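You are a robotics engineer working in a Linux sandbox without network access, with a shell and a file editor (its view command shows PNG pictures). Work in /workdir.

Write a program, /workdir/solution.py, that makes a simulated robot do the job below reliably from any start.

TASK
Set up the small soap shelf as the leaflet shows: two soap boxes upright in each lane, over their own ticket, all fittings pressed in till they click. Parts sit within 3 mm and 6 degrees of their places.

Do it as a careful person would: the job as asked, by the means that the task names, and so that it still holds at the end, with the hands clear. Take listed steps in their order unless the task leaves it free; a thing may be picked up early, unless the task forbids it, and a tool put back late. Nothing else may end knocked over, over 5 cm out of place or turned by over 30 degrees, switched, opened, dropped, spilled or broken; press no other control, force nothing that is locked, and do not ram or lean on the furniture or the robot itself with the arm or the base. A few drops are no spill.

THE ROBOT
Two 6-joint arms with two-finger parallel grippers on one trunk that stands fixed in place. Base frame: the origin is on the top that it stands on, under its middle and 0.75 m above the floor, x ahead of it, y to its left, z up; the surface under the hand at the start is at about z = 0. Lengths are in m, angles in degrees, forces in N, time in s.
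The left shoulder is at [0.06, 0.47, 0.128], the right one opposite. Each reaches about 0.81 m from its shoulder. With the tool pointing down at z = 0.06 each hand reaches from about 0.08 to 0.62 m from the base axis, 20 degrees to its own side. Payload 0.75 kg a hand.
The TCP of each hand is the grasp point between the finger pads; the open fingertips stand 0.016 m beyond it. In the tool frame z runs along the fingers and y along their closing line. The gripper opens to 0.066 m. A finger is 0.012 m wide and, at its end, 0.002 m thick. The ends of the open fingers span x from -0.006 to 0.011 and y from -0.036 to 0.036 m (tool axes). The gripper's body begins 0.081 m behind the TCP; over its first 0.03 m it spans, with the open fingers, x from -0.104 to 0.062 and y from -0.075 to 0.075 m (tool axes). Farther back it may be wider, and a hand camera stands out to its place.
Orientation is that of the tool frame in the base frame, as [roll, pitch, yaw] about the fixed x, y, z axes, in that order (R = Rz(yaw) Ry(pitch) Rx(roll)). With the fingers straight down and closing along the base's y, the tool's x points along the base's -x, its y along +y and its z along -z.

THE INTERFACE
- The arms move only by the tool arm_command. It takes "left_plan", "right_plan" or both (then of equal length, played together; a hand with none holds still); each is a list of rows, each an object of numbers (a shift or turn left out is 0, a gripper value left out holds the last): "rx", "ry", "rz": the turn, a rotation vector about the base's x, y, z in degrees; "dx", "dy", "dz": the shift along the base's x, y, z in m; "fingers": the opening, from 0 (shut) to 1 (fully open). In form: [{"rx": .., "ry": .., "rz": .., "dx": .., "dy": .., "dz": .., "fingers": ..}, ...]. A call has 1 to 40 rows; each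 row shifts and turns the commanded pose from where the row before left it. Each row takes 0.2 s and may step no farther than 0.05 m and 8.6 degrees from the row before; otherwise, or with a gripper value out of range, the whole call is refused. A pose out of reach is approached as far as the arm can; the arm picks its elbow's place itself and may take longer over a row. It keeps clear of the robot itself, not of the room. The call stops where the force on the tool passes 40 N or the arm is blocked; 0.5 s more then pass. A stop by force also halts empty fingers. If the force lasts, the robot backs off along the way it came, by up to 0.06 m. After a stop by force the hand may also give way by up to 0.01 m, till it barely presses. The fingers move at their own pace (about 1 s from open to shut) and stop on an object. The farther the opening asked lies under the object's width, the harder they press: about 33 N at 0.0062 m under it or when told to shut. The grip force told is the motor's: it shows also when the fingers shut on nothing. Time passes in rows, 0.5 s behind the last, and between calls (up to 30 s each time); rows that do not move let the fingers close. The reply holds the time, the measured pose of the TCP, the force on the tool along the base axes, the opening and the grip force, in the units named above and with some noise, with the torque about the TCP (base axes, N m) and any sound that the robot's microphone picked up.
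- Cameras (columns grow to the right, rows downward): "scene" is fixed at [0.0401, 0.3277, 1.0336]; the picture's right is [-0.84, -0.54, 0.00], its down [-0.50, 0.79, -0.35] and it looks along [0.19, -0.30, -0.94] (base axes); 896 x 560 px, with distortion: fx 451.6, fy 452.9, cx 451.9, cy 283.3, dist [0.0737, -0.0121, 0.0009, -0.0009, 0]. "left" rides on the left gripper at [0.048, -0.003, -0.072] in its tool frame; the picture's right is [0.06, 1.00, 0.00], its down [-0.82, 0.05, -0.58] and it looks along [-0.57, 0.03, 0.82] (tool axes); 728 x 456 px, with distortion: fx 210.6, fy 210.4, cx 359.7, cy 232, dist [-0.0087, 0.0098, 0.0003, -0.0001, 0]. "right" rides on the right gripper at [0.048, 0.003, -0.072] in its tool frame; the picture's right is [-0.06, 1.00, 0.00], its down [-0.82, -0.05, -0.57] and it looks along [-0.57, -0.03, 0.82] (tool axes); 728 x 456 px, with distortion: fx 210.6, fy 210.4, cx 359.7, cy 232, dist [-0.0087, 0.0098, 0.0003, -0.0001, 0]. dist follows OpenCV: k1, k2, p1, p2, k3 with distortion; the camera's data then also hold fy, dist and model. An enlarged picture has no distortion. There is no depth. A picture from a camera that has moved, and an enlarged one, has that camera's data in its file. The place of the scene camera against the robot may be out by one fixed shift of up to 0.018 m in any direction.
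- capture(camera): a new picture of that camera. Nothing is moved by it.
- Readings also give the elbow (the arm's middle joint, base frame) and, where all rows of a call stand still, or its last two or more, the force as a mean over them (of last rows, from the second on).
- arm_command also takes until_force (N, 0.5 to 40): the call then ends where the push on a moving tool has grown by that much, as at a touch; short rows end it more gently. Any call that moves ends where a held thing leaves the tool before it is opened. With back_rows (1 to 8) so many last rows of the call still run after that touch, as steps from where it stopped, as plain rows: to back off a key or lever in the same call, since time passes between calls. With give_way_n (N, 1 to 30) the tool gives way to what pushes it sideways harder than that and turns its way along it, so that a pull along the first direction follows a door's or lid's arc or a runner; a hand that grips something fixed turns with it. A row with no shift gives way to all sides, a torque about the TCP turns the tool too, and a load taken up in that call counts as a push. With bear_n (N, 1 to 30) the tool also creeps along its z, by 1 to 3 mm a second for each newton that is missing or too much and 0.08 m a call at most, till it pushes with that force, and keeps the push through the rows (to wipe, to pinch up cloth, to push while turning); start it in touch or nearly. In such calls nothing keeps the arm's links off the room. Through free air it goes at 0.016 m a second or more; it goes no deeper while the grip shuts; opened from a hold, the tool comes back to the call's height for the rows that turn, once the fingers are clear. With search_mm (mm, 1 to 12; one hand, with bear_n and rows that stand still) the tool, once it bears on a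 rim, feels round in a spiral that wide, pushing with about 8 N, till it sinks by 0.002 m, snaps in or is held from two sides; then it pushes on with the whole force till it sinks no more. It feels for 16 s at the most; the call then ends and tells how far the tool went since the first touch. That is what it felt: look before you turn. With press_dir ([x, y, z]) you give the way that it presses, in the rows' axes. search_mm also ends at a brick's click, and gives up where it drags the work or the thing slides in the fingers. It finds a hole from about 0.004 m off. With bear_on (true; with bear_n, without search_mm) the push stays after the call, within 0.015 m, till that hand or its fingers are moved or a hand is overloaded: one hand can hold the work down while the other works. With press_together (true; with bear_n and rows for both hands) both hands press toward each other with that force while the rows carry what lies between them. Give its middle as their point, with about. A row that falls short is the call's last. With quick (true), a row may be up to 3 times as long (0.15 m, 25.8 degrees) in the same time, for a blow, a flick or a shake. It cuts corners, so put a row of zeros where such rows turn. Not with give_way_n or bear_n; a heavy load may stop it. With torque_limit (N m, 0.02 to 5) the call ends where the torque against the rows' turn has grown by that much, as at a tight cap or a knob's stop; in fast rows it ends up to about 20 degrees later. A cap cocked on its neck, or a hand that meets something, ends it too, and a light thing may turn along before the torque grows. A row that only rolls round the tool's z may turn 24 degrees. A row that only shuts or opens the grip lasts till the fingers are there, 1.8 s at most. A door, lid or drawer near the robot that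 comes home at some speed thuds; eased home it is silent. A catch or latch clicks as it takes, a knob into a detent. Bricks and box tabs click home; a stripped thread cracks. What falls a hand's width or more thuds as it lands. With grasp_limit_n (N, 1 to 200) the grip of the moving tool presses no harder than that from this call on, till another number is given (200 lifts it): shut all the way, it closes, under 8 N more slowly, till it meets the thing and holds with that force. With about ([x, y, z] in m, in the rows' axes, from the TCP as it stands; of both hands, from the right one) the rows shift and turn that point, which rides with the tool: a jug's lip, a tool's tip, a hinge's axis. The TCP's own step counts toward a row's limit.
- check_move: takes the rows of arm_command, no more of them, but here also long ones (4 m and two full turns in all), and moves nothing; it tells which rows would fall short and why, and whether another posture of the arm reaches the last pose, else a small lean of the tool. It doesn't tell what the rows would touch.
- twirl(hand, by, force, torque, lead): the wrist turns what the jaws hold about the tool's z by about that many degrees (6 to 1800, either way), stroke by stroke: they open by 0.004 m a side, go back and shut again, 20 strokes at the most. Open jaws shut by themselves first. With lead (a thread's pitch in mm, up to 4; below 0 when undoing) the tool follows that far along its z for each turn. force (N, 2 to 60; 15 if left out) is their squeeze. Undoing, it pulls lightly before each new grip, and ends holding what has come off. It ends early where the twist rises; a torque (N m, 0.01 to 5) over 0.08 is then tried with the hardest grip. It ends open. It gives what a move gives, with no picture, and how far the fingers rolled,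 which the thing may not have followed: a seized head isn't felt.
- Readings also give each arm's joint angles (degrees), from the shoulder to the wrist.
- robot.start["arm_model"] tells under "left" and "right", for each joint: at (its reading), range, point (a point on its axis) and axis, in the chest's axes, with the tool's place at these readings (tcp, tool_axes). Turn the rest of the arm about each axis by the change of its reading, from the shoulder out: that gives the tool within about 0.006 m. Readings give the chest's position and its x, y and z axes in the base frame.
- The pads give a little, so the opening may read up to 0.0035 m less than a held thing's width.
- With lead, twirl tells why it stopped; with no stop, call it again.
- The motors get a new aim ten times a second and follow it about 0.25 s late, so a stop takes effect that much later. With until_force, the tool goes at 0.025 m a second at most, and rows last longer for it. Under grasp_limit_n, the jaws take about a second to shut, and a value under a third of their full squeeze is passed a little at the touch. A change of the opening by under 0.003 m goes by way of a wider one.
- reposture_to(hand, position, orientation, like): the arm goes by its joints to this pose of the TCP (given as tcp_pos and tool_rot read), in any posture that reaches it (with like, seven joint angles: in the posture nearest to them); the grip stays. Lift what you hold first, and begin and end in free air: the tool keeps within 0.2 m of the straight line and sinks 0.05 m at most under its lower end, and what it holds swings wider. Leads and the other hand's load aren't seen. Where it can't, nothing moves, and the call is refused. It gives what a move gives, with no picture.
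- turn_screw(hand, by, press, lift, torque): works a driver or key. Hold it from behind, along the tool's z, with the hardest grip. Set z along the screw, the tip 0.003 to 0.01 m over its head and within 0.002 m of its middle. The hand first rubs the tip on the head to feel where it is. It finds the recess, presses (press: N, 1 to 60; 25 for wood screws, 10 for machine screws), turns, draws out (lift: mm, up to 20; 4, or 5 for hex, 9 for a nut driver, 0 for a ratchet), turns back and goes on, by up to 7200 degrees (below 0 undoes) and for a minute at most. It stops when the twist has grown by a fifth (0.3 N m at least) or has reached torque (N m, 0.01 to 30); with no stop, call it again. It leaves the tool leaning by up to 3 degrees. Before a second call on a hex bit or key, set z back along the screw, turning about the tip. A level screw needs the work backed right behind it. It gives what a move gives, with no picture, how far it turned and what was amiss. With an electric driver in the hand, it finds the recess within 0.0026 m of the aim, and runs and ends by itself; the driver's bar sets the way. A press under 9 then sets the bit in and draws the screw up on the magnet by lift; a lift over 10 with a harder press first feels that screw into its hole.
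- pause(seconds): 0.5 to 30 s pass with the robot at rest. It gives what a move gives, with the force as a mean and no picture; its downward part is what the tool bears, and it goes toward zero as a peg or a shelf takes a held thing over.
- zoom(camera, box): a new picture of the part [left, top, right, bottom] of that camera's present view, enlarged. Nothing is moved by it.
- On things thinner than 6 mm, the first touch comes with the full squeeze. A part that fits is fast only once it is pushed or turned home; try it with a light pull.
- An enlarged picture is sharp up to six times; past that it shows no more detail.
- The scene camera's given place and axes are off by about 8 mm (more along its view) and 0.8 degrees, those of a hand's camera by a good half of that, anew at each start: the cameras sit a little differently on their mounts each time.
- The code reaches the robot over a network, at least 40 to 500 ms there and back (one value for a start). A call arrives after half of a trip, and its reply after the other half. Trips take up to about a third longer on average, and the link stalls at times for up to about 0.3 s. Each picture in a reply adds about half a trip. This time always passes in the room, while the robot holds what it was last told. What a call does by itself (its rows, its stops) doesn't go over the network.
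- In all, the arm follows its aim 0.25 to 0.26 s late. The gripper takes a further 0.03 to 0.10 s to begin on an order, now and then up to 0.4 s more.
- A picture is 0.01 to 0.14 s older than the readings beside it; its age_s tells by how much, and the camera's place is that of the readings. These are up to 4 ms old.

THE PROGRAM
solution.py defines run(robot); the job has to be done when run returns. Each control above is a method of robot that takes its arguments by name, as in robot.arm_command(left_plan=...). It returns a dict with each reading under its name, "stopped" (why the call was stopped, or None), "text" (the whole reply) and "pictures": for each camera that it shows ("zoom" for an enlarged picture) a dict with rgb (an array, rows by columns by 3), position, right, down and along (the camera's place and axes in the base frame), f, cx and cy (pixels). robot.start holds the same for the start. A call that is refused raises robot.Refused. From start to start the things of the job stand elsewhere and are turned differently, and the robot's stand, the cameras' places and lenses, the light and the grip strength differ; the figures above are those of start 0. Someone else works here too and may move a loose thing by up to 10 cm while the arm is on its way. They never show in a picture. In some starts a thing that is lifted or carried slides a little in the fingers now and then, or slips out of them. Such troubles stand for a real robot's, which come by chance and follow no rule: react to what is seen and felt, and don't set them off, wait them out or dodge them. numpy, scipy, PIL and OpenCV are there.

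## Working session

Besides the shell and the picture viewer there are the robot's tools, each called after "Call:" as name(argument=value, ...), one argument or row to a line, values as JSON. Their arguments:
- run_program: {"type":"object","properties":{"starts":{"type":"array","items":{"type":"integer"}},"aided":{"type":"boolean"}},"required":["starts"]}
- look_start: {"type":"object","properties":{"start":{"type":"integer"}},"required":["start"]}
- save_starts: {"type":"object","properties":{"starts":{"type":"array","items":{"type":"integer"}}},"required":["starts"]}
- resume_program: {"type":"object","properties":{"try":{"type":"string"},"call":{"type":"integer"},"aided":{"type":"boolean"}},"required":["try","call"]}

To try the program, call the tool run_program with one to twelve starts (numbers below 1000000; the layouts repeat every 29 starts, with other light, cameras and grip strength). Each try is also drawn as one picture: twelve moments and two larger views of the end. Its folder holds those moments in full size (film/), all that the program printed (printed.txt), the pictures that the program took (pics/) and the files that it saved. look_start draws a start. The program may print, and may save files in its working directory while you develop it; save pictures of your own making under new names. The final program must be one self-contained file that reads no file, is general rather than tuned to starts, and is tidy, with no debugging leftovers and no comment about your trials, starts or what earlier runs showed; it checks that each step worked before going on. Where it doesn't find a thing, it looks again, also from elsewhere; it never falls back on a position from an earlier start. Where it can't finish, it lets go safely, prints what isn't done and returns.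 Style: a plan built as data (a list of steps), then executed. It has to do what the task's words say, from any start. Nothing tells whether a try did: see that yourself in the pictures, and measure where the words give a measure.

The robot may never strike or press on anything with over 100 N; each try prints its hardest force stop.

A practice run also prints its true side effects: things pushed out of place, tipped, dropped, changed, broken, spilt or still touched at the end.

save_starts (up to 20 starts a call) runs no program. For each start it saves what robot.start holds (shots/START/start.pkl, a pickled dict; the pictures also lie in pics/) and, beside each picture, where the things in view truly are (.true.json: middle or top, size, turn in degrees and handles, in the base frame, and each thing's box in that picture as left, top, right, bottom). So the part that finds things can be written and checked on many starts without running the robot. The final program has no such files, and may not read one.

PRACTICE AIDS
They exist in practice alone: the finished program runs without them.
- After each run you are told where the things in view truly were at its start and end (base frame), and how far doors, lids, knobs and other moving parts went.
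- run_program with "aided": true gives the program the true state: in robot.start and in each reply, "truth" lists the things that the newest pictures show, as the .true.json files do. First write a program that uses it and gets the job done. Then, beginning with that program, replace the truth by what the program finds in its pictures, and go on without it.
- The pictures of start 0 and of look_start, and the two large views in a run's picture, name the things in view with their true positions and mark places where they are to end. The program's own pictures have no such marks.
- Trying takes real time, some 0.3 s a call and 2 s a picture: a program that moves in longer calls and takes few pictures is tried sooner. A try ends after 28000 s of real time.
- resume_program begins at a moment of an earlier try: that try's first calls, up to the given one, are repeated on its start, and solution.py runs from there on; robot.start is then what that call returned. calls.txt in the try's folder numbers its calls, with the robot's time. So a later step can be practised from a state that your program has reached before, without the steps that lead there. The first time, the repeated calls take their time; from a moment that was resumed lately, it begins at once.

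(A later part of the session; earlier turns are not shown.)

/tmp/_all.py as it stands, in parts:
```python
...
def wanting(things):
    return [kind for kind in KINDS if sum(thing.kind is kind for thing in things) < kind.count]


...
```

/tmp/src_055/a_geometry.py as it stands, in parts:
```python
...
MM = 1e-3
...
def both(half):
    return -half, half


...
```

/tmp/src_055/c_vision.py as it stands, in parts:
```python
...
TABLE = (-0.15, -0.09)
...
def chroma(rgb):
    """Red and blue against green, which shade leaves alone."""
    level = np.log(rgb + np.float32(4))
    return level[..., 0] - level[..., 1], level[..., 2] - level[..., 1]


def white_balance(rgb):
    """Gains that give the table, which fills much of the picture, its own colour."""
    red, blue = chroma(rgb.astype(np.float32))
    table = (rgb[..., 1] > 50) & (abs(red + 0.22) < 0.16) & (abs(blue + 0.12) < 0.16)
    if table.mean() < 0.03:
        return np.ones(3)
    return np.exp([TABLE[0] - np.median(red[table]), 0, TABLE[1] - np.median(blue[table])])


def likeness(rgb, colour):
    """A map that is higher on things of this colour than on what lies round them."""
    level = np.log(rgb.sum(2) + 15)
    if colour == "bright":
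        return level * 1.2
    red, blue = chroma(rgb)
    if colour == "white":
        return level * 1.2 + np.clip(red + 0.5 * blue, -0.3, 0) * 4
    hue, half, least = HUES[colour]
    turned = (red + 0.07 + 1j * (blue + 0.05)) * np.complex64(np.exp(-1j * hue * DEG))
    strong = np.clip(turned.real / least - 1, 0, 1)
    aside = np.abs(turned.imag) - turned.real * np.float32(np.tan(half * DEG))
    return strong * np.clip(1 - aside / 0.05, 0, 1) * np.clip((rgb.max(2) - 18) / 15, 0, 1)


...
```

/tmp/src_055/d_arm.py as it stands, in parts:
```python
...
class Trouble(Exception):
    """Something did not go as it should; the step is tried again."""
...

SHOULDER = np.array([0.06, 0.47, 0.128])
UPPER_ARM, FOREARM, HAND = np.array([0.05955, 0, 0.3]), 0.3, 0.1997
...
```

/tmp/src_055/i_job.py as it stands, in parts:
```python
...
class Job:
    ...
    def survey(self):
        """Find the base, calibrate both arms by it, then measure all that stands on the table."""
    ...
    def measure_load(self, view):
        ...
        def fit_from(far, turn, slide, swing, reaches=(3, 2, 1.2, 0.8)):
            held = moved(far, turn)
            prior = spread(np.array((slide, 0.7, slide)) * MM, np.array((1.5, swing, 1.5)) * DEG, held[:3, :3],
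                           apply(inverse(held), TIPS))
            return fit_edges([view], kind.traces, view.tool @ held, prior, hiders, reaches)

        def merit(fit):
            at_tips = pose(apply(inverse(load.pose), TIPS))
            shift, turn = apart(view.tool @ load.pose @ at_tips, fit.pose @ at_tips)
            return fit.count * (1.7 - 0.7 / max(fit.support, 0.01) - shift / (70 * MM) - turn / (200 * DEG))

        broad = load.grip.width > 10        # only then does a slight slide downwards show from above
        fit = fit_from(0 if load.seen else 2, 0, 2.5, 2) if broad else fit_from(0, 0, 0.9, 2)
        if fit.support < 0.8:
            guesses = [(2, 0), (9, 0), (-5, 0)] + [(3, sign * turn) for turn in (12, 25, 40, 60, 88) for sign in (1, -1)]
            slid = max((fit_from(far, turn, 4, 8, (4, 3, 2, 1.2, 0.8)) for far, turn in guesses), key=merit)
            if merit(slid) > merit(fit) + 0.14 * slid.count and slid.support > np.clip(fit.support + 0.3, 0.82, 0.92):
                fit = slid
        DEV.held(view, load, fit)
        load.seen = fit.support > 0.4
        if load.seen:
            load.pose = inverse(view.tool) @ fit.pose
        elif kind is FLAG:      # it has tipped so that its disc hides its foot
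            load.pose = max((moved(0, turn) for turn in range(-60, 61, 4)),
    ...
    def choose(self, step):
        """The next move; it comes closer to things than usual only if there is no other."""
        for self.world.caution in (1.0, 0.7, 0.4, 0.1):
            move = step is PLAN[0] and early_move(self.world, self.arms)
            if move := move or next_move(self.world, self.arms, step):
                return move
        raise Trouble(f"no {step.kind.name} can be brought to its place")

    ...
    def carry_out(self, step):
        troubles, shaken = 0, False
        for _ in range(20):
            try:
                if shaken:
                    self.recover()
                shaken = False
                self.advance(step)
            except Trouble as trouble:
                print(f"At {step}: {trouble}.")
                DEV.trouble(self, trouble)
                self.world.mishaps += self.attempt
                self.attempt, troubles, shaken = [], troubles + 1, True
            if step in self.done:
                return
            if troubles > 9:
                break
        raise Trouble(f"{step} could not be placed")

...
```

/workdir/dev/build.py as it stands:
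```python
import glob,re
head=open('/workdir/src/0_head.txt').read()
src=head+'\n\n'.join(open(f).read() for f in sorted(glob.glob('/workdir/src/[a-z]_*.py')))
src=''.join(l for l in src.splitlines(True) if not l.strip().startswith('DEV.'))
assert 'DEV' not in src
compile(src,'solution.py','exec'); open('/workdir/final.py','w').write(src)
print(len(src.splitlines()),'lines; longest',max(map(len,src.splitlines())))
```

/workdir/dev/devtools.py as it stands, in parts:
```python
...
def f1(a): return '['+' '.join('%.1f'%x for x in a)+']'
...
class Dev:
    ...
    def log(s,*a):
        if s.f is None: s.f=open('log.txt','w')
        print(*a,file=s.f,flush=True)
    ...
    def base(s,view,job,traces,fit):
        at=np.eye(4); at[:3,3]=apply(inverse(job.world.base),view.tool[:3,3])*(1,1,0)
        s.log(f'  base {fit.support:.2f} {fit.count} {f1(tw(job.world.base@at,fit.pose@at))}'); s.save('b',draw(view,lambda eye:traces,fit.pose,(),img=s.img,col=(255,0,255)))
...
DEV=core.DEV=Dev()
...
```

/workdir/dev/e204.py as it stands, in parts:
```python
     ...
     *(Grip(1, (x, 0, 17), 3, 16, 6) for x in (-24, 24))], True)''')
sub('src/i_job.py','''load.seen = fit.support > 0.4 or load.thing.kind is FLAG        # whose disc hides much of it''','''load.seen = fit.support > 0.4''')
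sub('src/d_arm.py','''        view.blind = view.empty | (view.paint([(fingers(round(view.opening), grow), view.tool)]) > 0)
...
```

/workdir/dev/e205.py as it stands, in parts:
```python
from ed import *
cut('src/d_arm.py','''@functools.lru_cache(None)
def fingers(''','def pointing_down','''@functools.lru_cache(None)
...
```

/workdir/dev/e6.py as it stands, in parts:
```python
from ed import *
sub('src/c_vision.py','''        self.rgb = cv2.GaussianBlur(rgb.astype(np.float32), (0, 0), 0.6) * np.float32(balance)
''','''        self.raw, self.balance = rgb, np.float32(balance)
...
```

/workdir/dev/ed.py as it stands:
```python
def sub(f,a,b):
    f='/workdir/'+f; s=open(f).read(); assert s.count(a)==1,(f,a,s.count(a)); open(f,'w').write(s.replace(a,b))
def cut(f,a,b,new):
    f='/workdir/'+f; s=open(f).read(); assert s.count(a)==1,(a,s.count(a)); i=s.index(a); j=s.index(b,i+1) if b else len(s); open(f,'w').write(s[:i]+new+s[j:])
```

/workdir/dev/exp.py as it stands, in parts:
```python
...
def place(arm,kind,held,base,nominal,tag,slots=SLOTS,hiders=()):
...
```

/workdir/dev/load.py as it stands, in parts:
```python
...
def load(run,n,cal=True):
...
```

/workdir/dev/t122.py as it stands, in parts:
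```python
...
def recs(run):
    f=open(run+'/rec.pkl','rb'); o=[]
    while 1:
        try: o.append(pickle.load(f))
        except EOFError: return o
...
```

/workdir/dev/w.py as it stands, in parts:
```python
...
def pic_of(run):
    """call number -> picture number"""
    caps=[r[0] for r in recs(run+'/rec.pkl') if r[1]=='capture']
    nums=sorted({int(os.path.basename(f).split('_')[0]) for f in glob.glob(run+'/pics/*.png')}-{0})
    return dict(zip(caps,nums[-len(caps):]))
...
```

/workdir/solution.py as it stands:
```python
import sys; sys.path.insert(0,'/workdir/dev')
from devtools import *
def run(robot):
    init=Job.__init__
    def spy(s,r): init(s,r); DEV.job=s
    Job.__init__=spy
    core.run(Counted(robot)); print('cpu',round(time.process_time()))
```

```bash
cd /workdir/dev; cat > e_tmp.py <<'E'
from ed import *
cut('src/c_vision.py','def white_balance(rgb):','def likeness(','''def white_balance(rgb):
    """Gains that give the table, which is the greenest of the large plain surfaces, its own colour."""
    red, blue = chroma(cv2.GaussianBlur(rgb.astype(np.float32), (0, 0), 1.5))
    plain = (rgb[..., 1] > 50) & (abs(red + 0.1) < 0.35) & (abs(blue + 0.1) < 0.25)
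    if plain.mean() < 0.03:
        return np.ones(3)
    table = plain & (abs(red - np.percentile(red[plain], 12)) < 0.05)
    return np.exp([TABLE[0] - np.median(red[table]), 0, TABLE[1] - np.median(blue[table])])


''')
sub('src/d_arm.py','''SHOULDER = np.array''','''class NoMove(Trouble):
    """No part is known that could be brought to its place."""


SHOULDER = np.array''')
sub('src/i_job.py','raise Trouble(f"no {step.kind.name} can be brought','raise NoMove(f"no {step.kind.name} can be brought')
sub('src/i_job.py','''                self.attempt, troubles, shaken = [], troubles + 1, True
''','''                self.attempt, shaken = [], True
                troubles += 4 if isinstance(trouble, NoMove) else 1
''')
sub('src/i_job.py','''            guesses = [(2, 0), (9, 0), (-5, 0)] + [(3, sign * turn) for turn in (12, 25, 40, 60, 88) for sign in (1, -1)]
            slid = max((fit_from(far, turn, 4, 8, (4, 3, 2, 1.2, 0.8)) for far, turn in guesses), key=merit)''','''            slides = [(2, 0), (9, 0), (-5, 0), *((3, turn) for size in (12, 25, 40, 60, 88) for turn in both(size))]
            slid = max((fit_from(far, turn, 4, 8, (4, 3, 2, 1.2, 0.8)) for far, turn in slides), key=merit)''')
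E
python3 e_tmp.py; grep -n "def both" -A3 ../src/a_geometry.py; cat > t141.py <<'E'
from w import *
def old(rgb):
    red,blue=chroma(rgb.astype('f4')); t=(rgb[...,1]>50)&(abs(red+.22)<.16)&(abs(blue+.12)<.16)
    return np.exp([TABLE[0]-np.median(red[t]),0,TABLE[1]-np.median(blue[t])])
D=[]
for run in sorted(glob.glob('../runs/0[345]*_*')):
    for side in('left','right'):
        f=f'{run}/pics/000_{side}.png'
        if os.path.exists(f):
            rgb=np.array(Image.open(f).convert('RGB')); n=np.log(white_balance(rgb)); d=n-np.log(old(rgb)); D.append(d)
            if abs(d).max()>.012: print(run[8:],side,n.round(3),d.round(3))
print(len(D),np.percentile(D,[2,50,98],axis=0).round(3))
E
python3 t141.py & 
cat > t142.py <<'E'
from w import *
run='../runs/055_start85'; st=pickle.load(open('/workdir/shots/27/start.pkl','rb')); R=recs(run+'/rec.pkl'); P=pic_of(run)
for s in('left','right'): st['pictures'][s]=pic(f'{run}/pics/000_{s}')
class F:
    start=st
    def __init__(s): s.caps={k:[n for n,c,kw,*_ in R if c=='capture' and kw['camera']==k] for k in('left','right')}; s.last=st
    def arm_command(s,**kw):
        side=list(kw)[0][:-5]; n=s.caps[side][0]; return dict(R[n-2][3],text='',stopped=None)
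    def capture(s,camera): n=s.caps[camera].pop(0); return {'pictures':{camera:pic(f'{run}/pics/{P[n]:03d}_{camera}')}}
run=os.path.abspath(run); os.chdir('/tmp'); job=Job(F()); DEV.job=job; Job.search=lambda *a,**k:None; t0=time.time(); job.survey(); W=job.world
print(time.time()-t0,'wanting',[k.name for k in wanting(W.things)],len(W.things),f1(W.base[:3,3]/MM)); print([(t.kind.name,f1(t.middle/MM)) for t in W.things if t.kind in(DIVIDER,STOP,FENCE)])
E
timeout 120 python3 t142.py; wait; cd ../runs; grep -h -B9 "something is in the way" 055_start8[26]/log.txt | cut -c1-140
```

```text
153:def both(half):
154-    return -half, half
155-
156-
047_start68 right [ 0.07  0.   -0.01] [0.02 0.   0.01]
049_start21 right [-0.09  0.    0.06] [-0.01  0.   -0.01]
049_start25 right [ 0.06  0.   -0.03] [0.01 0.   0.01]
049_start27 left [ 0.09  0.   -0.03] [0.03 0.   0.02]
051_start52 left [ 0.1   0.   -0.05] [0.04 0.   0.02]
053_start35 left [-0.08  0.    0.05] [-0.01  0.   -0.01]
053_start35 right [-0.1   0.    0.05] [-0.02  0.   -0.02]
053_start38 right [-0.1   0.    0.05] [-0.02  0.   -0.02]
055_start83 right [0.01 0.   0.01] [0.01 0.   0.01]
055_start85 left [-0.12  0.    0.04] [-0.05  0.    0.02]
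208 [[-0.01  0.   -0.01]
 [-0.    0.   -0.  ]
 [ 0.01  0.    0.01]]
50.35860228538513 wanting [] 20 [329.0 -2.9 0.0]
[('divider', '[457.9 418.1 23.0]'), ('divider', '[304.0 307.0 23.0]'), ('divider', '[293.7 375.6 23.0]'), ('back stop', '[235.7 251.8 28.0]'), ('back stop', '[470.3 327.1 28.0]'), ('back stop', '[437.7 506.4 28.0]'), ('front fence', '[409.8 213.5 13.5]'), ('front fence', '[345.9 229.8 13.5]'), ('front fence', '[590.3 337.8 13.5]'), ('divider', '[255.7 450.6 23.0]')]
    at [-0.1 -0.3 0.5] [-0.2 0.3 0.2] F [-0.0 0.5 2.1] f
    at [0.3 -0.3 -0.6] [-0.0 -0.1 0.1] F [-0.0 0.8 2.0] f
  gripped 29.4 of 30 F 20.3
  held 0.99 96 [0.6 -0.1 -0.8 -0.1 0.2 0.2] open 29.4
  base 0.70 467 [0.0 -0.1 -0.7 0.0 -0.1 -0.1]
    at [0.6 0.6 2.5] [0.2 0.0 -0.0] F [8.7 -5.5 -2.4] f
    at [-2.1 1.5 -2.2] [0.1 0.3 -0.2] F [-3.8 1.1 0.6] f
    at [0.2 -0.4 2.8] [-0.2 -0.3 0.2] F [8.9 -5.5 -3.5] f
    at [1.0 -1.3 -6.5] [-0.6 -0.6 0.1] F [-3.0 2.8 0.8] f
  TROUBLE at call 241: something is in the way of the hand; open 29.4 tips [357.1 82.2 87.2]
--
    at [1.8 -0.7 -0.4] [-0.1 -0.3 0.0] F [6.3 -3.9 0.6] 
    at [1.7 -0.7 -0.4] [-0.1 -0.3 0.0] F [-2.4 1.4 3.8] 
    again
    at [-0.7 0.7 4.8] [0.3 0.3 -0.0] F [8.9 -6.0 -1.7] f
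    at [0.7 -0.8 -1.9] [-0.3 -0.3 0.0] F [6.3 -4.5 -1.7] f
    at [0.4 -0.1 -4.8] [-0.4 -0.6 -0.0] F [-3.2 1.8 0.3] f
    at [-1.2 -0.2 5.2] [-0.3 -0.3 -0.0] F [8.2 -4.1 -1.9] f
    at [0.7 -0.9 -6.8] [-0.3 -0.8 0.4] F [-3.3 1.5 0.0] f
    at [-0.8 0.0 5.6] [-0.2 -0.5 0.3] F [8.0 -5.0 -1.2] f
  TROUBLE at call 265: something is in the way of the hand; open 29.4 tips [353.7 84.0 64.2]
--
    at [1.4 1.4 3.6] [0.2 0.5 -0.2] F [8.8 -8.4 -3.8] f
    at [0.5 0.8 2.3] [0.4 0.1 0.0] F [7.0 -6.6 -2.8] f
    at [-1.5 -0.4 0.9] [-0.2 0.1 0.2] F [8.3 -9.1 -3.2] f
    at [2.0 -1.3 -3.3] [-0.5 -1.0 0.1] F [7.5 -8.5 -3.6] f
    at [-0.6 -0.4 -2.7] [-0.6 -0.6 -0.1] F [-2.8 2.9 0.6] f
    at [-0.7 -1.3 -1.2] [0.0 0.2 0.1] F [-8.5 10.3 -0.2] f
    at [-1.3 0.2 7.7] [0.5 0.4 0.4] F [4.5 -3.6 -5.1] f
    at [-0.1 -0.7 -4.8] [0.2 0.1 -0.2] F [-7.8 9.1 -0.3] f
    at [-0.1 1.7 7.1] [0.5 0.5 0.1] F [2.1 -2.9 -4.5] f
  TROUBLE at call 240: something is in the way of the hand; open 29.3 tips [184.1 133.1 74.4]
```

```bash
cd /workdir; cp -r src /tmp/src_056; python3 dev/build.py && cp final.py solution.py; grep -n "DEV\|open(\|pickle\|import " solution.py; head -32 solution.py; python3 - <<'E'
import ast,re
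s=open('/workdir/solution.py').read(); t=ast.parse(s)
names=[n.name for n in ast.walk(t) if isinstance(n,(ast.FunctionDef,ast.ClassDef))]+[x.id for n in t.body if isinstance(n,ast.Assign) for tg in n.targets for x in ast.walk(tg) if isinstance(x,ast.Name)]
print('unused',[n for n in set(names) if len(re.findall(r'\b'+n+r'\b',s))<2])
import importlib.util,sys
sp=importlib.util.spec_from_file_location('sol','/workdir/solution.py'); m=importlib.util.module_from_spec(sp); sys.modules['sol']=m; sp.loader.exec_module(m); print(len(m.PLAN))
E
grep -n -i "start [0-9]\|trial\|earlier run\|debug\|TODO" solution.py; grep -n "'f'\|^\s*$" -c solution.py; sed -n '/def stand/,/def confirm/p' solution.py
```

```text
2299 lines; longest 118
8:import copy
9:import functools
10:import itertools
11:import math
12:import re
13:from dataclasses import dataclass
15:import cv2
16:import numpy as np
17:from scipy.ndimage import label
18:from scipy.optimize import least_squares
19:from scipy.spatial import ConvexHull, cKDTree
20:from scipy.spatial.transform import Rotation
"""Sets up the small soap shelf as the leaflet shows.

PLAN lists the steps. The hand cameras find the base, which also calibrates the arms, and then the
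parts. Each part is taken by whichever hand suits it, by way of a stop on the table where need be,
and is measured again in the fingers above its place. A fitting counts once it has clicked, a box
once it is seen to stand in its lane. After any trouble the hand gets clear, looks and tries again.
"""
import copy
import functools
import itertools
import math
import re
from dataclasses import dataclass

import cv2
import numpy as np
from scipy.ndimage import label
from scipy.optimize import least_squares
from scipy.spatial import ConvexHull, cKDTree
from scipy.spatial.transform import Rotation

MM = 1e-3
DEG = np.pi / 180


# ---------------------------------------------------------------- poses (4 x 4 matrices)

def pose(position=(0, 0, 0), rotation=None):
    out = np.eye(4)
    out[:3, 3] = position
    if rotation is not None:
        out[:3, :3] = rotation
unused ['wrap', '__str__']
20
391
    def stand(self, arm, tools, step):
        """Lower a box on to the deck, and again if it lands beside its place."""
        for within in (0.8, 1.0, 1.2, 1.5, np.inf):
            self.lower(arm, tools[-1], 5 * MM)
            across, along = (apply(arm.tool, TIPS) - apply(tools[-1], TIPS)) @ self.world.base[:3, :2] / MM
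            if math.hypot(across, along * (0.4 if step.pull else 1)) < within:
                return
            for tool in tools[-3:-1]:
                self.follow(arm, tool, 1.3 * MM, 1.4 * MM)

    def lower(self, arm, tool, within):
        """Bring a part down until it stands."""
        arm.go(arm.line(raised(tool, -MM)), pace=0.008, touching=True)
        for force in (1.5, 3, 4.5):
            height, pressed = arm.tool[2, 3], arm.force[2] > 10
            if not pressed:
                arm.push(tool, force)
            if pressed or height - MM < arm.tool[2, 3] < tool[2, 3] + 2.5 * MM:
                break
        if apart(arm.tool, tool)[0] > within:
            raise Trouble(f"the {self.load.thing.kind.name} does not come down as it should")
        arm.relax(1.0)

    def press(self, arm, tool):
        """Push a fitting home until it clicks."""
        load, name = self.load, self.load.thing.kind.name
        enough = 17 if load.thing.kind in TICKETS.values() else 9       # a ticket is a tight fit
        sideways = min(55 / load.grip.tips[2], 3)                       # more would turn it in the fingers
        wiggles, force = [0.7 * sideways, sideways], 2
        arm.go(arm.line(tool), pace=0.008, touching=True)
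        for _ in range(10):
            miss = apply(arm.tool, TIPS) - apply(tool, TIPS)
            aside, high = np.linalg.norm(miss[:2]) / MM, miss[2] / MM
            if arm.clicked or arm.force[2] > 25:
                break
            if aside > 5 or high < -7:
                raise Trouble(f"the {name} gives way instead of going in")
            if wiggles and 2.5 < high < 8.5 and arm.force[2] > enough:
                arm.wiggle(wiggles.pop(0))
            elif high > 5 and (arm.force[2] > enough + 5 or aside > 3):
                break
            else:
                arm.push(tool, force)
                force += 4
        if not arm.clicked:
            if high > DECK - SEAT + 1:      # higher than the rim can hold it: it hangs lower than it seemed
                load.pose = centred(shifted(load.pose, -arm.tool[2, :3] * (high - DECK + SEAT + 1) * MM), load.grip)
            raise Trouble(f"the {name} has met the rim of its slot" if high > 5 else f"the {name} does not click")
        arm.relax(2.5)

    def confirm(self, arm, thing, step):
```

```bash
cd /workdir; grep -n "def wrap" -B2 -A4 src/a_geometry.py; python3 - <<'E'
import re
p='/workdir/src/a_geometry.py'; s=open(p).read()
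s2=re.sub(r'def wrap\(.*?\n\n\n','',s,count=1,flags=re.S); print(len(s)-len(s2)); open(p,'w').write(s2)
E
python3 dev/build.py && cp final.py solution.py; grep -c "wrap" solution.py; python3 -c "
import solution; print(len(solution.PLAN))"; cp -r src /tmp/src_056
```

```text
81-
82-
83:def wrap(a):
84-    return (a + np.pi) % (2 * np.pi) - np.pi
85-
86-
87-def unit(v):
60
2295 lines; longest 118
0
20
```

Call:
run_program(
  starts=[91,92,93,95,96,99,101,102,103,104],
)

```text
start 91: the program ran to its end; ended at 1382 s after 751 calls; force stops 0; side effects: none; picture: runs/056_start91/film.png
truly, at the start (base frame, m): slotted shelf base middle [0.398, 0.059, 0.011], turned -88.0 degrees; lavender soap box middle [0.272, -0.352, 0.026], turned -48.0 degrees; lavender soap box middle [0.4, -0.33, 0.026], turned 118.0 degrees; olive soap box middle [0.194, -0.189, 0.026], turned 168.0 degrees; olive soap box middle [0.139, 0.021, 0.026], turned -149.0 degrees; orange soap box middle [0.565, -0.245, 0.026], turned 85.0 degrees; orange soap box middle [0.227, -0.06, 0.026], turned -163.0 degrees; lane divider middle [0.283, 0.277, 0.023], turned -101.0 degrees; lane divider middle [0.402, 0.327, 0.023], turned -166.0 degrees; lane divider middle [0.294, 0.465, 0.023], turned -11.0 degrees; lane divider middle [0.156, 0.138, 0.023], turned 67.0 degrees; front fence middle [0.606, 0.309, 0.014], turned 167.0 degrees; back stop middle [0.488, 0.376, 0.028], turned -15.0 degrees; lavender price ticket middle [0.243, 0.035, 0.016], turned 19.0 degrees; front fence middle [0.461, 0.464, 0.014], turned -103.0 degrees; back stop middle [0.492, 0.302, 0.028], turned 69.0 degrees
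truly, at the end (base frame, m): slotted shelf base middle [0.398, 0.059, 0.011], turned -88.0 degrees; lavender soap box middle [0.41, 0.143, 0.047], turned 92.0 degrees; lavender soap box middle [0.377, 0.142, 0.047], turned -88.0 degrees; olive soap box middle [0.412, 0.06, 0.047], turned -86.0 degrees; olive soap box middle [0.379, 0.059, 0.047], turned 92.0 degrees; orange soap box middle [0.415, -0.024, 0.047], turned 91.0 degrees; orange soap box middle [0.383, -0.026, 0.047], turned -88.0 degrees; lane divider middle [0.408, 0.186, 0.037], turned -88.0 degrees; lane divider middle [0.416, -0.066, 0.037], turned -88.0 degrees; lane divider middle [0.411, 0.102, 0.037], turned -88.0 degrees; lane divider middle [0.413, 0.018, 0.037], turned -88.0 degrees; front fence middle [0.365, -0.026, 0.028], turned 92.0 degrees; back stop middle [0.44, 0.145, 0.042], turned -88.0 degrees; lavender price ticket middle [0.33, 0.141, 0.03], turned -88.0 degrees; front fence middle [0.362, 0.058, 0.028], turned 92.0 degrees; back stop middle [0.445, -0.023, 0.042], turned -88.0 degrees
At the back stop at 84, 44.4 mm on the base: the back stop gives way instead of going in.
20 of 20 parts are in place.

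start 92: the program ran to its end; ended at 1249 s after 678 calls; force stops 0; side effects: none; picture: runs/056_start92/film.png
truly, at the start (base frame, m): slotted shelf base middle [0.378, 0.05, 0.011], turned -90.0 degrees; lavender soap box middle [0.354, -0.292, 0.026], turned -106.0 degrees; lavender soap box middle [0.298, -0.379, 0.026], turned 170.0 degrees; olive soap box middle [0.274, -0.225, 0.026], turned -36.0 degrees; olive soap box middle [0.248, -0.118, 0.026], turned 86.0 degrees; orange soap box middle [0.512, -0.339, 0.026], turned 91.0 degrees; orange soap box middle [0.445, -0.283, 0.026], turned -86.0 degrees; lane divider middle [0.176, 0.13, 0.023], turned 56.0 degrees; lane divider middle [0.562, 0.396, 0.023], turned 0.0 degrees; lane divider middle [0.408, 0.349, 0.023], turned 135.0 degrees; lane divider middle [0.233, 0.479, 0.023], turned 148.0 degrees; front fence middle [0.445, 0.253, 0.014], turned -162.0 degrees; back stop middle [0.314, 0.439, 0.028], turned 2.0 degrees; lavender price ticket middle [0.507, 0.022, 0.016], turned -25.0 degrees; front fence middle [0.475, 0.546, 0.014], turned -161.0 degrees; back stop middle [0.494, 0.344, 0.028], turned -61.0 degrees
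truly, at the end (base frame, m): slotted shelf base middle [0.378, 0.05, 0.011], turned -90.0 degrees; lavender soap box middle [0.393, 0.134, 0.047], turned -90.0 degrees; lavender soap box middle [0.361, 0.133, 0.047], turned -90.0 degrees; olive soap box middle [0.39, 0.05, 0.047], turned -91.0 degrees; olive soap box middle [0.36, 0.051, 0.047], turned 89.0 degrees; orange soap box middle [0.392, -0.033, 0.047], turned -91.0 degrees; orange soap box middle [0.359, -0.033, 0.047], turned 90.0 degrees; lane divider middle [0.392, 0.092, 0.037], turned 90.0 degrees; lane divider middle [0.392, 0.008, 0.037], turned 90.0 degrees; lane divider middle [0.392, 0.176, 0.037], turned 90.0 degrees; lane divider middle [0.392, -0.076, 0.037], turned -90.0 degrees; front fence middle [0.342, -0.034, 0.028], turned -90.0 degrees; back stop middle [0.423, 0.05, 0.042], turned -90.0 degrees; lavender price ticket middle [0.313, 0.134, 0.029], turned -90.0 degrees; front fence middle [0.342, 0.134, 0.028], turned 90.0 degrees; back stop middle [0.423, 0.134, 0.042], turned -90.0 degrees
At the lavender box at -84, -18 mm on the base: stopped in row 1 (right hand): the held thing left the tool.
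At the flag at 134.5, -64.7 mm on the base: the flag has met the rim of its slot.
20 of 20 parts are in place.

start 93: the program ran to its end; ended at 1228 s after 648 calls; force stops 0; side effects: none; picture: runs/056_start93/film.png
truly, at the start (base frame, m): slotted shelf base middle [0.403, 0.045, 0.011], turned -90.0 degrees; lavender soap box middle [0.187, -0.335, 0.026], turned 91.0 degrees; lavender soap box middle [0.452, -0.197, 0.026], turned -66.0 degrees; olive soap box middle [0.183, -0.177, 0.026], turned 18.0 degrees; olive soap box middle [0.366, -0.204, 0.026], turned -116.0 degrees; orange soap box middle [0.461, -0.3, 0.026], turned 154.0 degrees; orange soap box middle [0.579, -0.247, 0.026], turned 4.0 degrees; lane divider middle [0.222, 0.234, 0.023], turned -89.0 degrees; lane divider middle [0.459, 0.253, 0.023], turned -80.0 degrees; lane divider middle [0.223, 0.169, 0.023], turned 70.0 degrees; lane divider middle [0.332, 0.46, 0.023], turned 95.0 degrees; front fence middle [0.166, 0.32, 0.014], turned 4.0 degrees; back stop middle [0.574, 0.5, 0.028], turned 88.0 degrees; lavender price ticket middle [0.339, 0.252, 0.016], turned -179.0 degrees; front fence middle [0.518, 0.515, 0.014], turned -98.0 degrees; back stop middle [0.618, 0.31, 0.028], turned -3.0 degrees
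truly, at the end (base frame, m): slotted shelf base middle [0.402, 0.046, 0.011], turned -90.0 degrees; lavender soap box middle [0.418, 0.129, 0.047], turned 90.0 degrees; lavender soap box middle [0.385, 0.129, 0.047], turned -90.0 degrees; olive soap box middle [0.417, 0.046, 0.047], turned 90.0 degrees; olive soap box middle [0.384, 0.045, 0.047], turned 90.0 degrees; orange soap box middle [0.384, -0.038, 0.047], turned -90.0 degrees; orange soap box middle [0.416, -0.038, 0.047], turned 89.0 degrees; lane divider middle [0.416, -0.08, 0.037], turned 90.0 degrees; lane divider middle [0.416, 0.088, 0.037], turned -90.0 degrees; lane divider middle [0.416, 0.004, 0.037], turned -90.0 degrees; lane divider middle [0.416, 0.172, 0.037], turned 90.0 degrees; front fence middle [0.366, -0.038, 0.028], turned 90.0 degrees; back stop middle [0.447, 0.046, 0.042], turned -90.0 degrees; lavender price ticket middle [0.337, 0.13, 0.03], turned -90.0 degrees; front fence middle [0.366, 0.13, 0.028], turned 90.0 degrees; back stop middle [0.447, -0.038, 0.042], turned -90.0 degrees
At the lavender box at -84, -18 mm on the base: the lavender box has slid in the fingers.
20 of 20 parts are in place.

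start 95: the program ran to its end; ended at 1185 s after 629 calls; force stops 0; side effects: none; picture: runs/056_start95/film.png
truly, at the start (base frame, m): slotted shelf base middle [0.34, -0.032, 0.011], turned -86.0 degrees; lavender soap box middle [0.189, -0.137, 0.026], turned 133.0 degrees; lavender soap box middle [0.137, 0.067, 0.026], turned -73.0 degrees; olive soap box middle [0.513, -0.272, 0.026], turned -132.0 degrees; olive soap box middle [0.417, -0.29, 0.026], turned -46.0 degrees; orange soap box middle [0.255, -0.359, 0.026], turned -61.0 degrees; orange soap box middle [0.218, -0.261, 0.026], turned 15.0 degrees; lane divider middle [0.232, 0.425, 0.023], turned -65.0 degrees; lane divider middle [0.141, 0.185, 0.023], turned 44.0 degrees; lane divider middle [0.221, 0.318, 0.023], turned -66.0 degrees; lane divider middle [0.458, 0.351, 0.023], turned -177.0 degrees; front fence middle [0.386, 0.351, 0.014], turned -84.0 degrees; back stop middle [0.64, 0.394, 0.028], turned -4.0 degrees; lavender price ticket middle [0.329, 0.188, 0.016], turned -113.0 degrees; front fence middle [0.412, 0.185, 0.014], turned -171.0 degrees; back stop middle [0.539, 0.321, 0.028], turned 128.0 degrees
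truly, at the end (base frame, m): slotted shelf base middle [0.34, -0.032, 0.011], turned -86.0 degrees; lavender soap box middle [0.349, 0.051, 0.047], turned 94.0 degrees; lavender soap box middle [0.316, 0.05, 0.047], turned -86.0 degrees; olive soap box middle [0.354, -0.031, 0.047], turned -87.0 degrees; olive soap box middle [0.321, -0.034, 0.047], turned 93.0 degrees; orange soap box middle [0.36, -0.114, 0.047], turned -86.0 degrees; orange soap box middle [0.328, -0.117, 0.047], turned 93.0 degrees; lane divider middle [0.357, -0.073, 0.037], turned -87.0 degrees; lane divider middle [0.346, 0.095, 0.037], turned 94.0 degrees; lane divider middle [0.351, 0.011, 0.037], turned -87.0 degrees; lane divider middle [0.362, -0.157, 0.037], turned -87.0 degrees; front fence middle [0.299, 0.049, 0.028], turned -87.0 degrees; back stop middle [0.39, -0.113, 0.042], turned -86.0 degrees; lavender price ticket middle [0.27, 0.048, 0.029], turned -87.0 degrees; front fence middle [0.304, -0.034, 0.028], turned 93.0 degrees; back stop middle [0.384, -0.029, 0.042], turned -87.0 degrees
20 of 20 parts are in place.

start 96: the program ran to its end; ended at 1247 s after 643 calls; force stops 0; side effects: none; picture: runs/056_start96/film.png
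truly, at the start (base frame, m): slotted shelf base middle [0.394, 0.167, 0.011], turned -88.0 degrees; lavender soap box middle [0.122, -0.251, 0.026], turned 34.0 degrees; lavender soap box middle [0.344, -0.149, 0.026], turned 178.0 degrees; olive soap box middle [0.269, -0.253, 0.026], turned 44.0 degrees; olive soap box middle [0.495, -0.062, 0.026], turned -119.0 degrees; orange soap box middle [0.148, -0.034, 0.026], turned -137.0 degrees; orange soap box middle [0.247, -0.103, 0.026], turned -10.0 degrees; lane divider middle [0.236, 0.381, 0.023], turned 166.0 degrees; lane divider middle [0.217, 0.151, 0.023], turned -9.0 degrees; lane divider middle [0.336, 0.451, 0.023], turned 104.0 degrees; lane divider middle [0.513, 0.49, 0.023], turned 14.0 degrees; front fence middle [0.446, 0.388, 0.014], turned -59.0 degrees; back stop middle [0.359, 0.359, 0.028], turned -5.0 degrees; lavender price ticket middle [0.517, 0.287, 0.016], turned -101.0 degrees; front fence middle [0.399, 0.63, 0.014], turned 100.0 degrees; back stop middle [0.597, 0.614, 0.028], turned -20.0 degrees
truly, at the end (base frame, m): slotted shelf base middle [0.394, 0.167, 0.011], turned -88.0 degrees; lavender soap box middle [0.372, 0.25, 0.047], turned 92.0 degrees; lavender soap box middle [0.405, 0.25, 0.047], turned -87.0 degrees; olive soap box middle [0.376, 0.167, 0.047], turned 92.0 degrees; olive soap box middle [0.408, 0.166, 0.047], turned -87.0 degrees; orange soap box middle [0.379, 0.082, 0.047], turned -88.0 degrees; orange soap box middle [0.411, 0.084, 0.047], turned -88.0 degrees; lane divider middle [0.406, 0.21, 0.037], turned -88.0 degrees; lane divider middle [0.413, 0.042, 0.037], turned -88.0 degrees; lane divider middle [0.403, 0.294, 0.037], turned 92.0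 degrees; lane divider middle [0.409, 0.126, 0.037], turned 92.0 degrees; front fence middle [0.355, 0.25, 0.028], turned 92.0 degrees; back stop middle [0.435, 0.253, 0.042], turned -88.0 degrees; lavender price ticket middle [0.326, 0.249, 0.03], turned -87.0 degrees; front fence middle [0.358, 0.166, 0.028], turned 92.0 degrees; back stop middle [0.438, 0.169, 0.042], turned -88.0 degrees
At the front fence at -84, -36 mm on the base: the fingers did not close on the front fence.
20 of 20 parts are in place.

start 99: the program ran to its end; ended at 1072 s after 572 calls; force stops 0; side effects: none; picture: runs/056_start99/film.png
truly, at the start (base frame, m): slotted shelf base middle [0.355, 0.09, 0.011], turned -95.0 degrees; lavender soap box middle [0.171, -0.037, 0.026], turned -72.0 degrees; lavender soap box middle [0.321, -0.157, 0.026], turned -70.0 degrees; olive soap box middle [0.319, -0.369, 0.026], turned 128.0 degrees; olive soap box middle [0.233, -0.173, 0.026], turned -97.0 degrees; orange soap box middle [0.431, -0.26, 0.026], turned 60.0 degrees; orange soap box middle [0.439, -0.177, 0.026], turned 6.0 degrees; lane divider middle [0.391, 0.323, 0.023], turned 111.0 degrees; lane divider middle [0.232, 0.284, 0.023], turned 98.0 degrees; lane divider middle [0.241, 0.395, 0.023], turned -35.0 degrees; lane divider middle [0.447, 0.425, 0.023], turned 6.0 degrees; front fence middle [0.569, 0.499, 0.014], turned 72.0 degrees; back stop middle [0.513, 0.384, 0.028], turned 170.0 degrees; lavender price ticket middle [0.491, 0.109, 0.016], turned -69.0 degrees; front fence middle [0.498, 0.52, 0.014], turned -167.0 degrees; back stop middle [0.491, 0.313, 0.028], turned -18.0 degrees
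truly, at the end (base frame, m): slotted shelf base middle [0.354, 0.091, 0.011], turned -95.0 degrees; lavender soap box middle [0.344, 0.176, 0.047], turned -95.0 degrees; lavender soap box middle [0.375, 0.172, 0.047], turned -95.0 degrees; olive soap box middle [0.369, 0.088, 0.047], turned 85.0 degrees; olive soap box middle [0.337, 0.092, 0.047], turned 85.0 degrees; orange soap box middle [0.328, 0.009, 0.047], turned 85.0 degrees; orange soap box middle [0.361, 0.006, 0.047], turned -97.0 degrees; lane divider middle [0.357, -0.036, 0.037], turned -95.0 degrees; lane divider middle [0.364, 0.048, 0.037], turned 85.0 degrees; lane divider middle [0.372, 0.131, 0.037], turned -95.0 degrees; lane divider middle [0.38, 0.215, 0.037], turned 85.0 degrees; front fence middle [0.318, 0.094, 0.028], turned -95.0 degrees; back stop middle [0.399, 0.087, 0.042], turned -95.0 degrees; lavender price ticket middle [0.297, 0.18, 0.03], turned -95.0 degrees; front fence middle [0.326, 0.178, 0.028], turned -95.0 degrees; back stop middle [0.391, 0.003, 0.042], turned -95.0 degrees
20 of 20 parts are in place.

start 101: the program ran to its end; ended at 1102 s after 598 calls; force stops 0; side effects: none; picture: runs/056_start101/film.png
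truly, at the start (base frame, m): slotted shelf base middle [0.378, 0.0, 0.011], turned -90.0 degrees; lavender soap box middle [0.479, -0.325, 0.026], turned -12.0 degrees; lavender soap box middle [0.435, -0.242, 0.026], turned 9.0 degrees; olive soap box middle [0.218, -0.453, 0.026], turned 155.0 degrees; olive soap box middle [0.256, -0.299, 0.026], turned -19.0 degrees; orange soap box middle [0.324, -0.398, 0.026], turned -134.0 degrees; orange soap box middle [0.203, -0.187, 0.026], turned -138.0 degrees; lane divider middle [0.201, 0.263, 0.023], turned -131.0 degrees; lane divider middle [0.499, 0.518, 0.023], turned 125.0 degrees; lane divider middle [0.365, 0.263, 0.023], turned -96.0 degrees; lane divider middle [0.225, 0.375, 0.023], turned 78.0 degrees; front fence middle [0.634, 0.271, 0.014], turned 75.0 degrees; back stop middle [0.487, 0.225, 0.028], turned -170.0 degrees; lavender price ticket middle [0.369, 0.343, 0.016], turned -151.0 degrees; front fence middle [0.331, 0.432, 0.014], turned 86.0 degrees; back stop middle [0.211, 0.146, 0.028], turned -152.0 degrees
truly, at the end (base frame, m): slotted shelf base middle [0.378, 0.0, 0.011], turned -90.0 degrees; lavender soap box middle [0.392, 0.082, 0.047], turned 91.0 degrees; lavender soap box middle [0.359, 0.083, 0.047], turned -90.0 degrees; olive soap box middle [0.392, 0.0, 0.047], turned 87.0 degrees; olive soap box middle [0.36, 0.0, 0.047], turned 90.0 degrees; orange soap box middle [0.393, -0.084, 0.047], turned -91.0 degrees; orange soap box middle [0.359, -0.084, 0.047], turned -90.0 degrees; lane divider middle [0.392, 0.126, 0.037], turned -90.0 degrees; lane divider middle [0.392, -0.126, 0.037], turned 90.0 degrees; lane divider middle [0.392, -0.042, 0.037], turned -90.0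 degrees; lane divider middle [0.392, 0.042, 0.037], turned 90.0 degrees; front fence middle [0.342, -0.084, 0.028], turned -91.0 degrees; back stop middle [0.422, 0.0, 0.042], turned -90.0 degrees; lavender price ticket middle [0.313, 0.084, 0.03], turned -91.0 degrees; front fence middle [0.342, 0.084, 0.028], turned 90.0 degrees; back stop middle [0.422, 0.084, 0.042], turned -90.0 degrees
At the orange box at 84, -18 mm on the base: the orange box has slid in the fingers.
At the lavender box at -84, 13.5 mm on the base: the lavender box has slid in the fingers.
20 of 20 parts are in place.

start 102: the program ran to its end; ended at 1079 s after 597 calls; force stops 0; side effects: none; picture: runs/056_start102/film.png
truly, at the start (base frame, m): slotted shelf base middle [0.278, 0.0, 0.011], turned -90.0 degrees; lavender soap box middle [0.108, -0.067, 0.026], turned 129.0 degrees; lavender soap box middle [0.134, -0.206, 0.026], turned -10.0 degrees; olive soap box middle [0.336, -0.291, 0.026], turned -8.0 degrees; olive soap box middle [0.23, -0.366, 0.026], turned 88.0 degrees; orange soap box middle [0.498, -0.389, 0.026], turned -96.0 degrees; orange soap box middle [0.426, -0.294, 0.026], turned -55.0 degrees; lane divider middle [0.42, 0.344, 0.023], turned 88.0 degrees; lane divider middle [0.418, 0.176, 0.023], turned -171.0 degrees; lane divider middle [0.258, 0.529, 0.023], turned -50.0 degrees; lane divider middle [0.25, 0.411, 0.023], turned 58.0 degrees; front fence middle [0.029, 0.315, 0.014], turned 53.0 degrees; back stop middle [0.289, 0.313, 0.028], turned -18.0 degrees; lavender price ticket middle [0.12, 0.044, 0.016], turned -63.0 degrees; front fence middle [0.165, 0.221, 0.014], turned -8.0 degrees; back stop middle [0.54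, 0.395, 0.028], turned -171.0 degrees
truly, at the end (base frame, m): slotted shelf base middle [0.278, 0.0, 0.011], turned -90.0 degrees; lavender soap box middle [0.261, 0.083, 0.047], turned 90.0 degrees; lavender soap box middle [0.293, 0.084, 0.047], turned 90.0 degrees; olive soap box middle [0.26, 0.0, 0.047], turned 90.0 degrees; olive soap box middle [0.293, 0.0, 0.047], turned 90.0 degrees; orange soap box middle [0.26, -0.083, 0.047], turned -90.0 degrees; orange soap box middle [0.293, -0.085, 0.047], turned 90.0 degrees; lane divider middle [0.292, 0.042, 0.037], turned 90.0 degrees; lane divider middle [0.292, -0.042, 0.037], turned -90.0 degrees; lane divider middle [0.292, -0.126, 0.037], turned 90.0 degrees; lane divider middle [0.292, 0.126, 0.037], turned 90.0 degrees; front fence middle [0.242, -0.084, 0.028], turned -90.0 degrees; back stop middle [0.322, 0.0, 0.042], turned -90.0 degrees; lavender price ticket middle [0.213, 0.084, 0.029], turned -90.0 degrees; front fence middle [0.242, 0.0, 0.028], turned -90.0 degrees; back stop middle [0.323, 0.084, 0.042], turned -90.0 degrees
At the lavender box at -84, 13.5 mm on the base: the lavender box is not where it was.
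20 of 20 parts are in place.

start 103: the program ran to its end; ended at 1040 s after 571 calls; force stops 0; side effects: none; picture: runs/056_start103/film.png
truly, at the start (base frame, m): slotted shelf base middle [0.368, 0.023, 0.011], turned -88.0 degrees; lavender soap box middle [0.51, -0.284, 0.026], turned 54.0 degrees; lavender soap box middle [0.21, 0.033, 0.026], turned -57.0 degrees; olive soap box middle [0.125, -0.123, 0.026], turned -41.0 degrees; olive soap box middle [0.242, -0.318, 0.026], turned 100.0 degrees; orange soap box middle [0.227, -0.117, 0.026], turned 50.0 degrees; orange soap box middle [0.411, -0.381, 0.026], turned 114.0 degrees; lane divider middle [0.17, 0.162, 0.023], turned -127.0 degrees; lane divider middle [0.436, 0.292, 0.023], turned 85.0 degrees; lane divider middle [0.291, 0.503, 0.023], turned -38.0 degrees; lane divider middle [0.518, 0.535, 0.023], turned -102.0 degrees; front fence middle [0.338, 0.381, 0.014], turned -115.0 degrees; back stop middle [0.226, 0.369, 0.028], turned -155.0 degrees; lavender price ticket middle [0.499, 0.023, 0.016], turned 112.0 degrees; front fence middle [0.565, 0.316, 0.014], turned 128.0 degrees; back stop middle [0.505, 0.178, 0.028], turned -70.0 degrees
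truly, at the end (base frame, m): slotted shelf base middle [0.368, 0.023, 0.011], turned -88.0 degrees; lavender soap box middle [0.379, 0.107, 0.047], turned 92.0 degrees; lavender soap box middle [0.347, 0.106, 0.047], turned -88.0 degrees; olive soap box middle [0.35, 0.023, 0.047], turned -88.0 degrees; olive soap box middle [0.383, 0.024, 0.047], turned 90.0 degrees; orange soap box middle [0.352, -0.061, 0.047], turned 92.0 degrees; orange soap box middle [0.386, -0.061, 0.047], turned -89.0 degrees; lane divider middle [0.383, -0.018, 0.037], turned 92.0 degrees; lane divider middle [0.379, 0.15, 0.037], turned 92.0 degrees; lane divider middle [0.386, -0.102, 0.037], turned 92.0 degrees; lane divider middle [0.381, 0.066, 0.037], turned -88.0 degrees; front fence middle [0.332, 0.022, 0.028], turned 91.0 degrees; back stop middle [0.411, 0.108, 0.042], turned -88.0 degrees; lavender price ticket middle [0.301, 0.106, 0.029], turned -88.0 degrees; front fence middle [0.335, -0.062, 0.028], turned 91.0 degrees; back stop middle [0.413, 0.025, 0.042], turned -89.0 degrees
20 of 20 parts are in place.

start 104: the program ran to its end; ended at 1349 s after 674 calls; force stops 0; side effects: none; picture: runs/056_start104/film.png
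truly, at the start (base frame, m): slotted shelf base middle [0.42, 0.043, 0.011], turned -90.0 degrees; lavender soap box middle [0.11, -0.226, 0.026], turned 133.0 degrees; lavender soap box middle [0.319, -0.163, 0.026], turned -169.0 degrees; olive soap box middle [0.467, -0.274, 0.026], turned 50.0 degrees; olive soap box middle [0.48, -0.167, 0.026], turned 38.0 degrees; orange soap box middle [0.262, -0.327, 0.026], turned -70.0 degrees; orange soap box middle [0.367, -0.238, 0.026], turned 138.0 degrees; lane divider middle [0.246, 0.223, 0.023], turned -34.0 degrees; lane divider middle [0.306, 0.319, 0.023], turned -86.0 degrees; lane divider middle [0.277, 0.358, 0.023], turned -84.0 degrees; lane divider middle [0.429, 0.399, 0.023], turned -88.0 degrees; front fence middle [0.389, 0.47, 0.014], turned -159.0 degrees; back stop middle [0.455, 0.342, 0.028], turned -177.0 degrees; lavender price ticket middle [0.39, 0.264, 0.016], turned -113.0 degrees; front fence middle [0.507, 0.542, 0.014], turned -34.0 degrees; back stop middle [0.662, 0.378, 0.028], turned 151.0 degrees
truly, at the end (base frame, m): slotted shelf base middle [0.42, 0.043, 0.011], turned -90.0 degrees; lavender soap box middle [0.434, 0.126, 0.047], turned 90.0 degrees; lavender soap box middle [0.402, 0.126, 0.047], turned -90.0 degrees; olive soap box middle [0.401, 0.044, 0.047], turned -90.0 degrees; olive soap box middle [0.434, 0.042, 0.047], turned -89.0 degrees; orange soap box middle [0.403, -0.04, 0.047], turned -90.0 degrees; orange soap box middle [0.435, -0.041, 0.047], turned 89.0 degrees; lane divider middle [0.434, 0.001, 0.037], turned 90.0 degrees; lane divider middle [0.434, 0.169, 0.037], turned -90.0 degrees; lane divider middle [0.434, 0.085, 0.037], turned -90.0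 degrees; lane divider middle [0.434, -0.083, 0.037], turned 90.0 degrees; front fence middle [0.384, 0.127, 0.028], turned 90.0 degrees; back stop middle [0.464, 0.127, 0.042], turned -90.0 degrees; lavender price ticket middle [0.355, 0.127, 0.03], turned -90.0 degrees; front fence middle [0.384, -0.041, 0.028], turned 90.0 degrees; back stop middle [0.464, -0.041, 0.042], turned -90.0 degrees
20 of 20 parts are in place.
```

```bash
cd /workdir; ls -d runs/056*; ls runs/056_start91 runs/056_start91/film 2>/dev/null; md5sum solution.py; wc -l solution.py
```

```text
runs/056_start101
runs/056_start102
runs/056_start103
runs/056_start104
runs/056_start91
runs/056_start92
runs/056_start93
runs/056_start95
runs/056_start96
runs/056_start99
runs/056_start91:
calls.txt
film
film.png
pics
printed.txt
solution.py

runs/056_start91/film:
00_0s.png
01_35s.png
02_75s.png
03_136s.png
04_234s.png
05_328s.png
06_460s.png
07_641s.png
08_833s.png
09_1025s.png
10_1199s.png
11_1382s.png
3b669bd97aa18c73ed94a1ae9bd6ab97  solution.py
2295 solution.py
```

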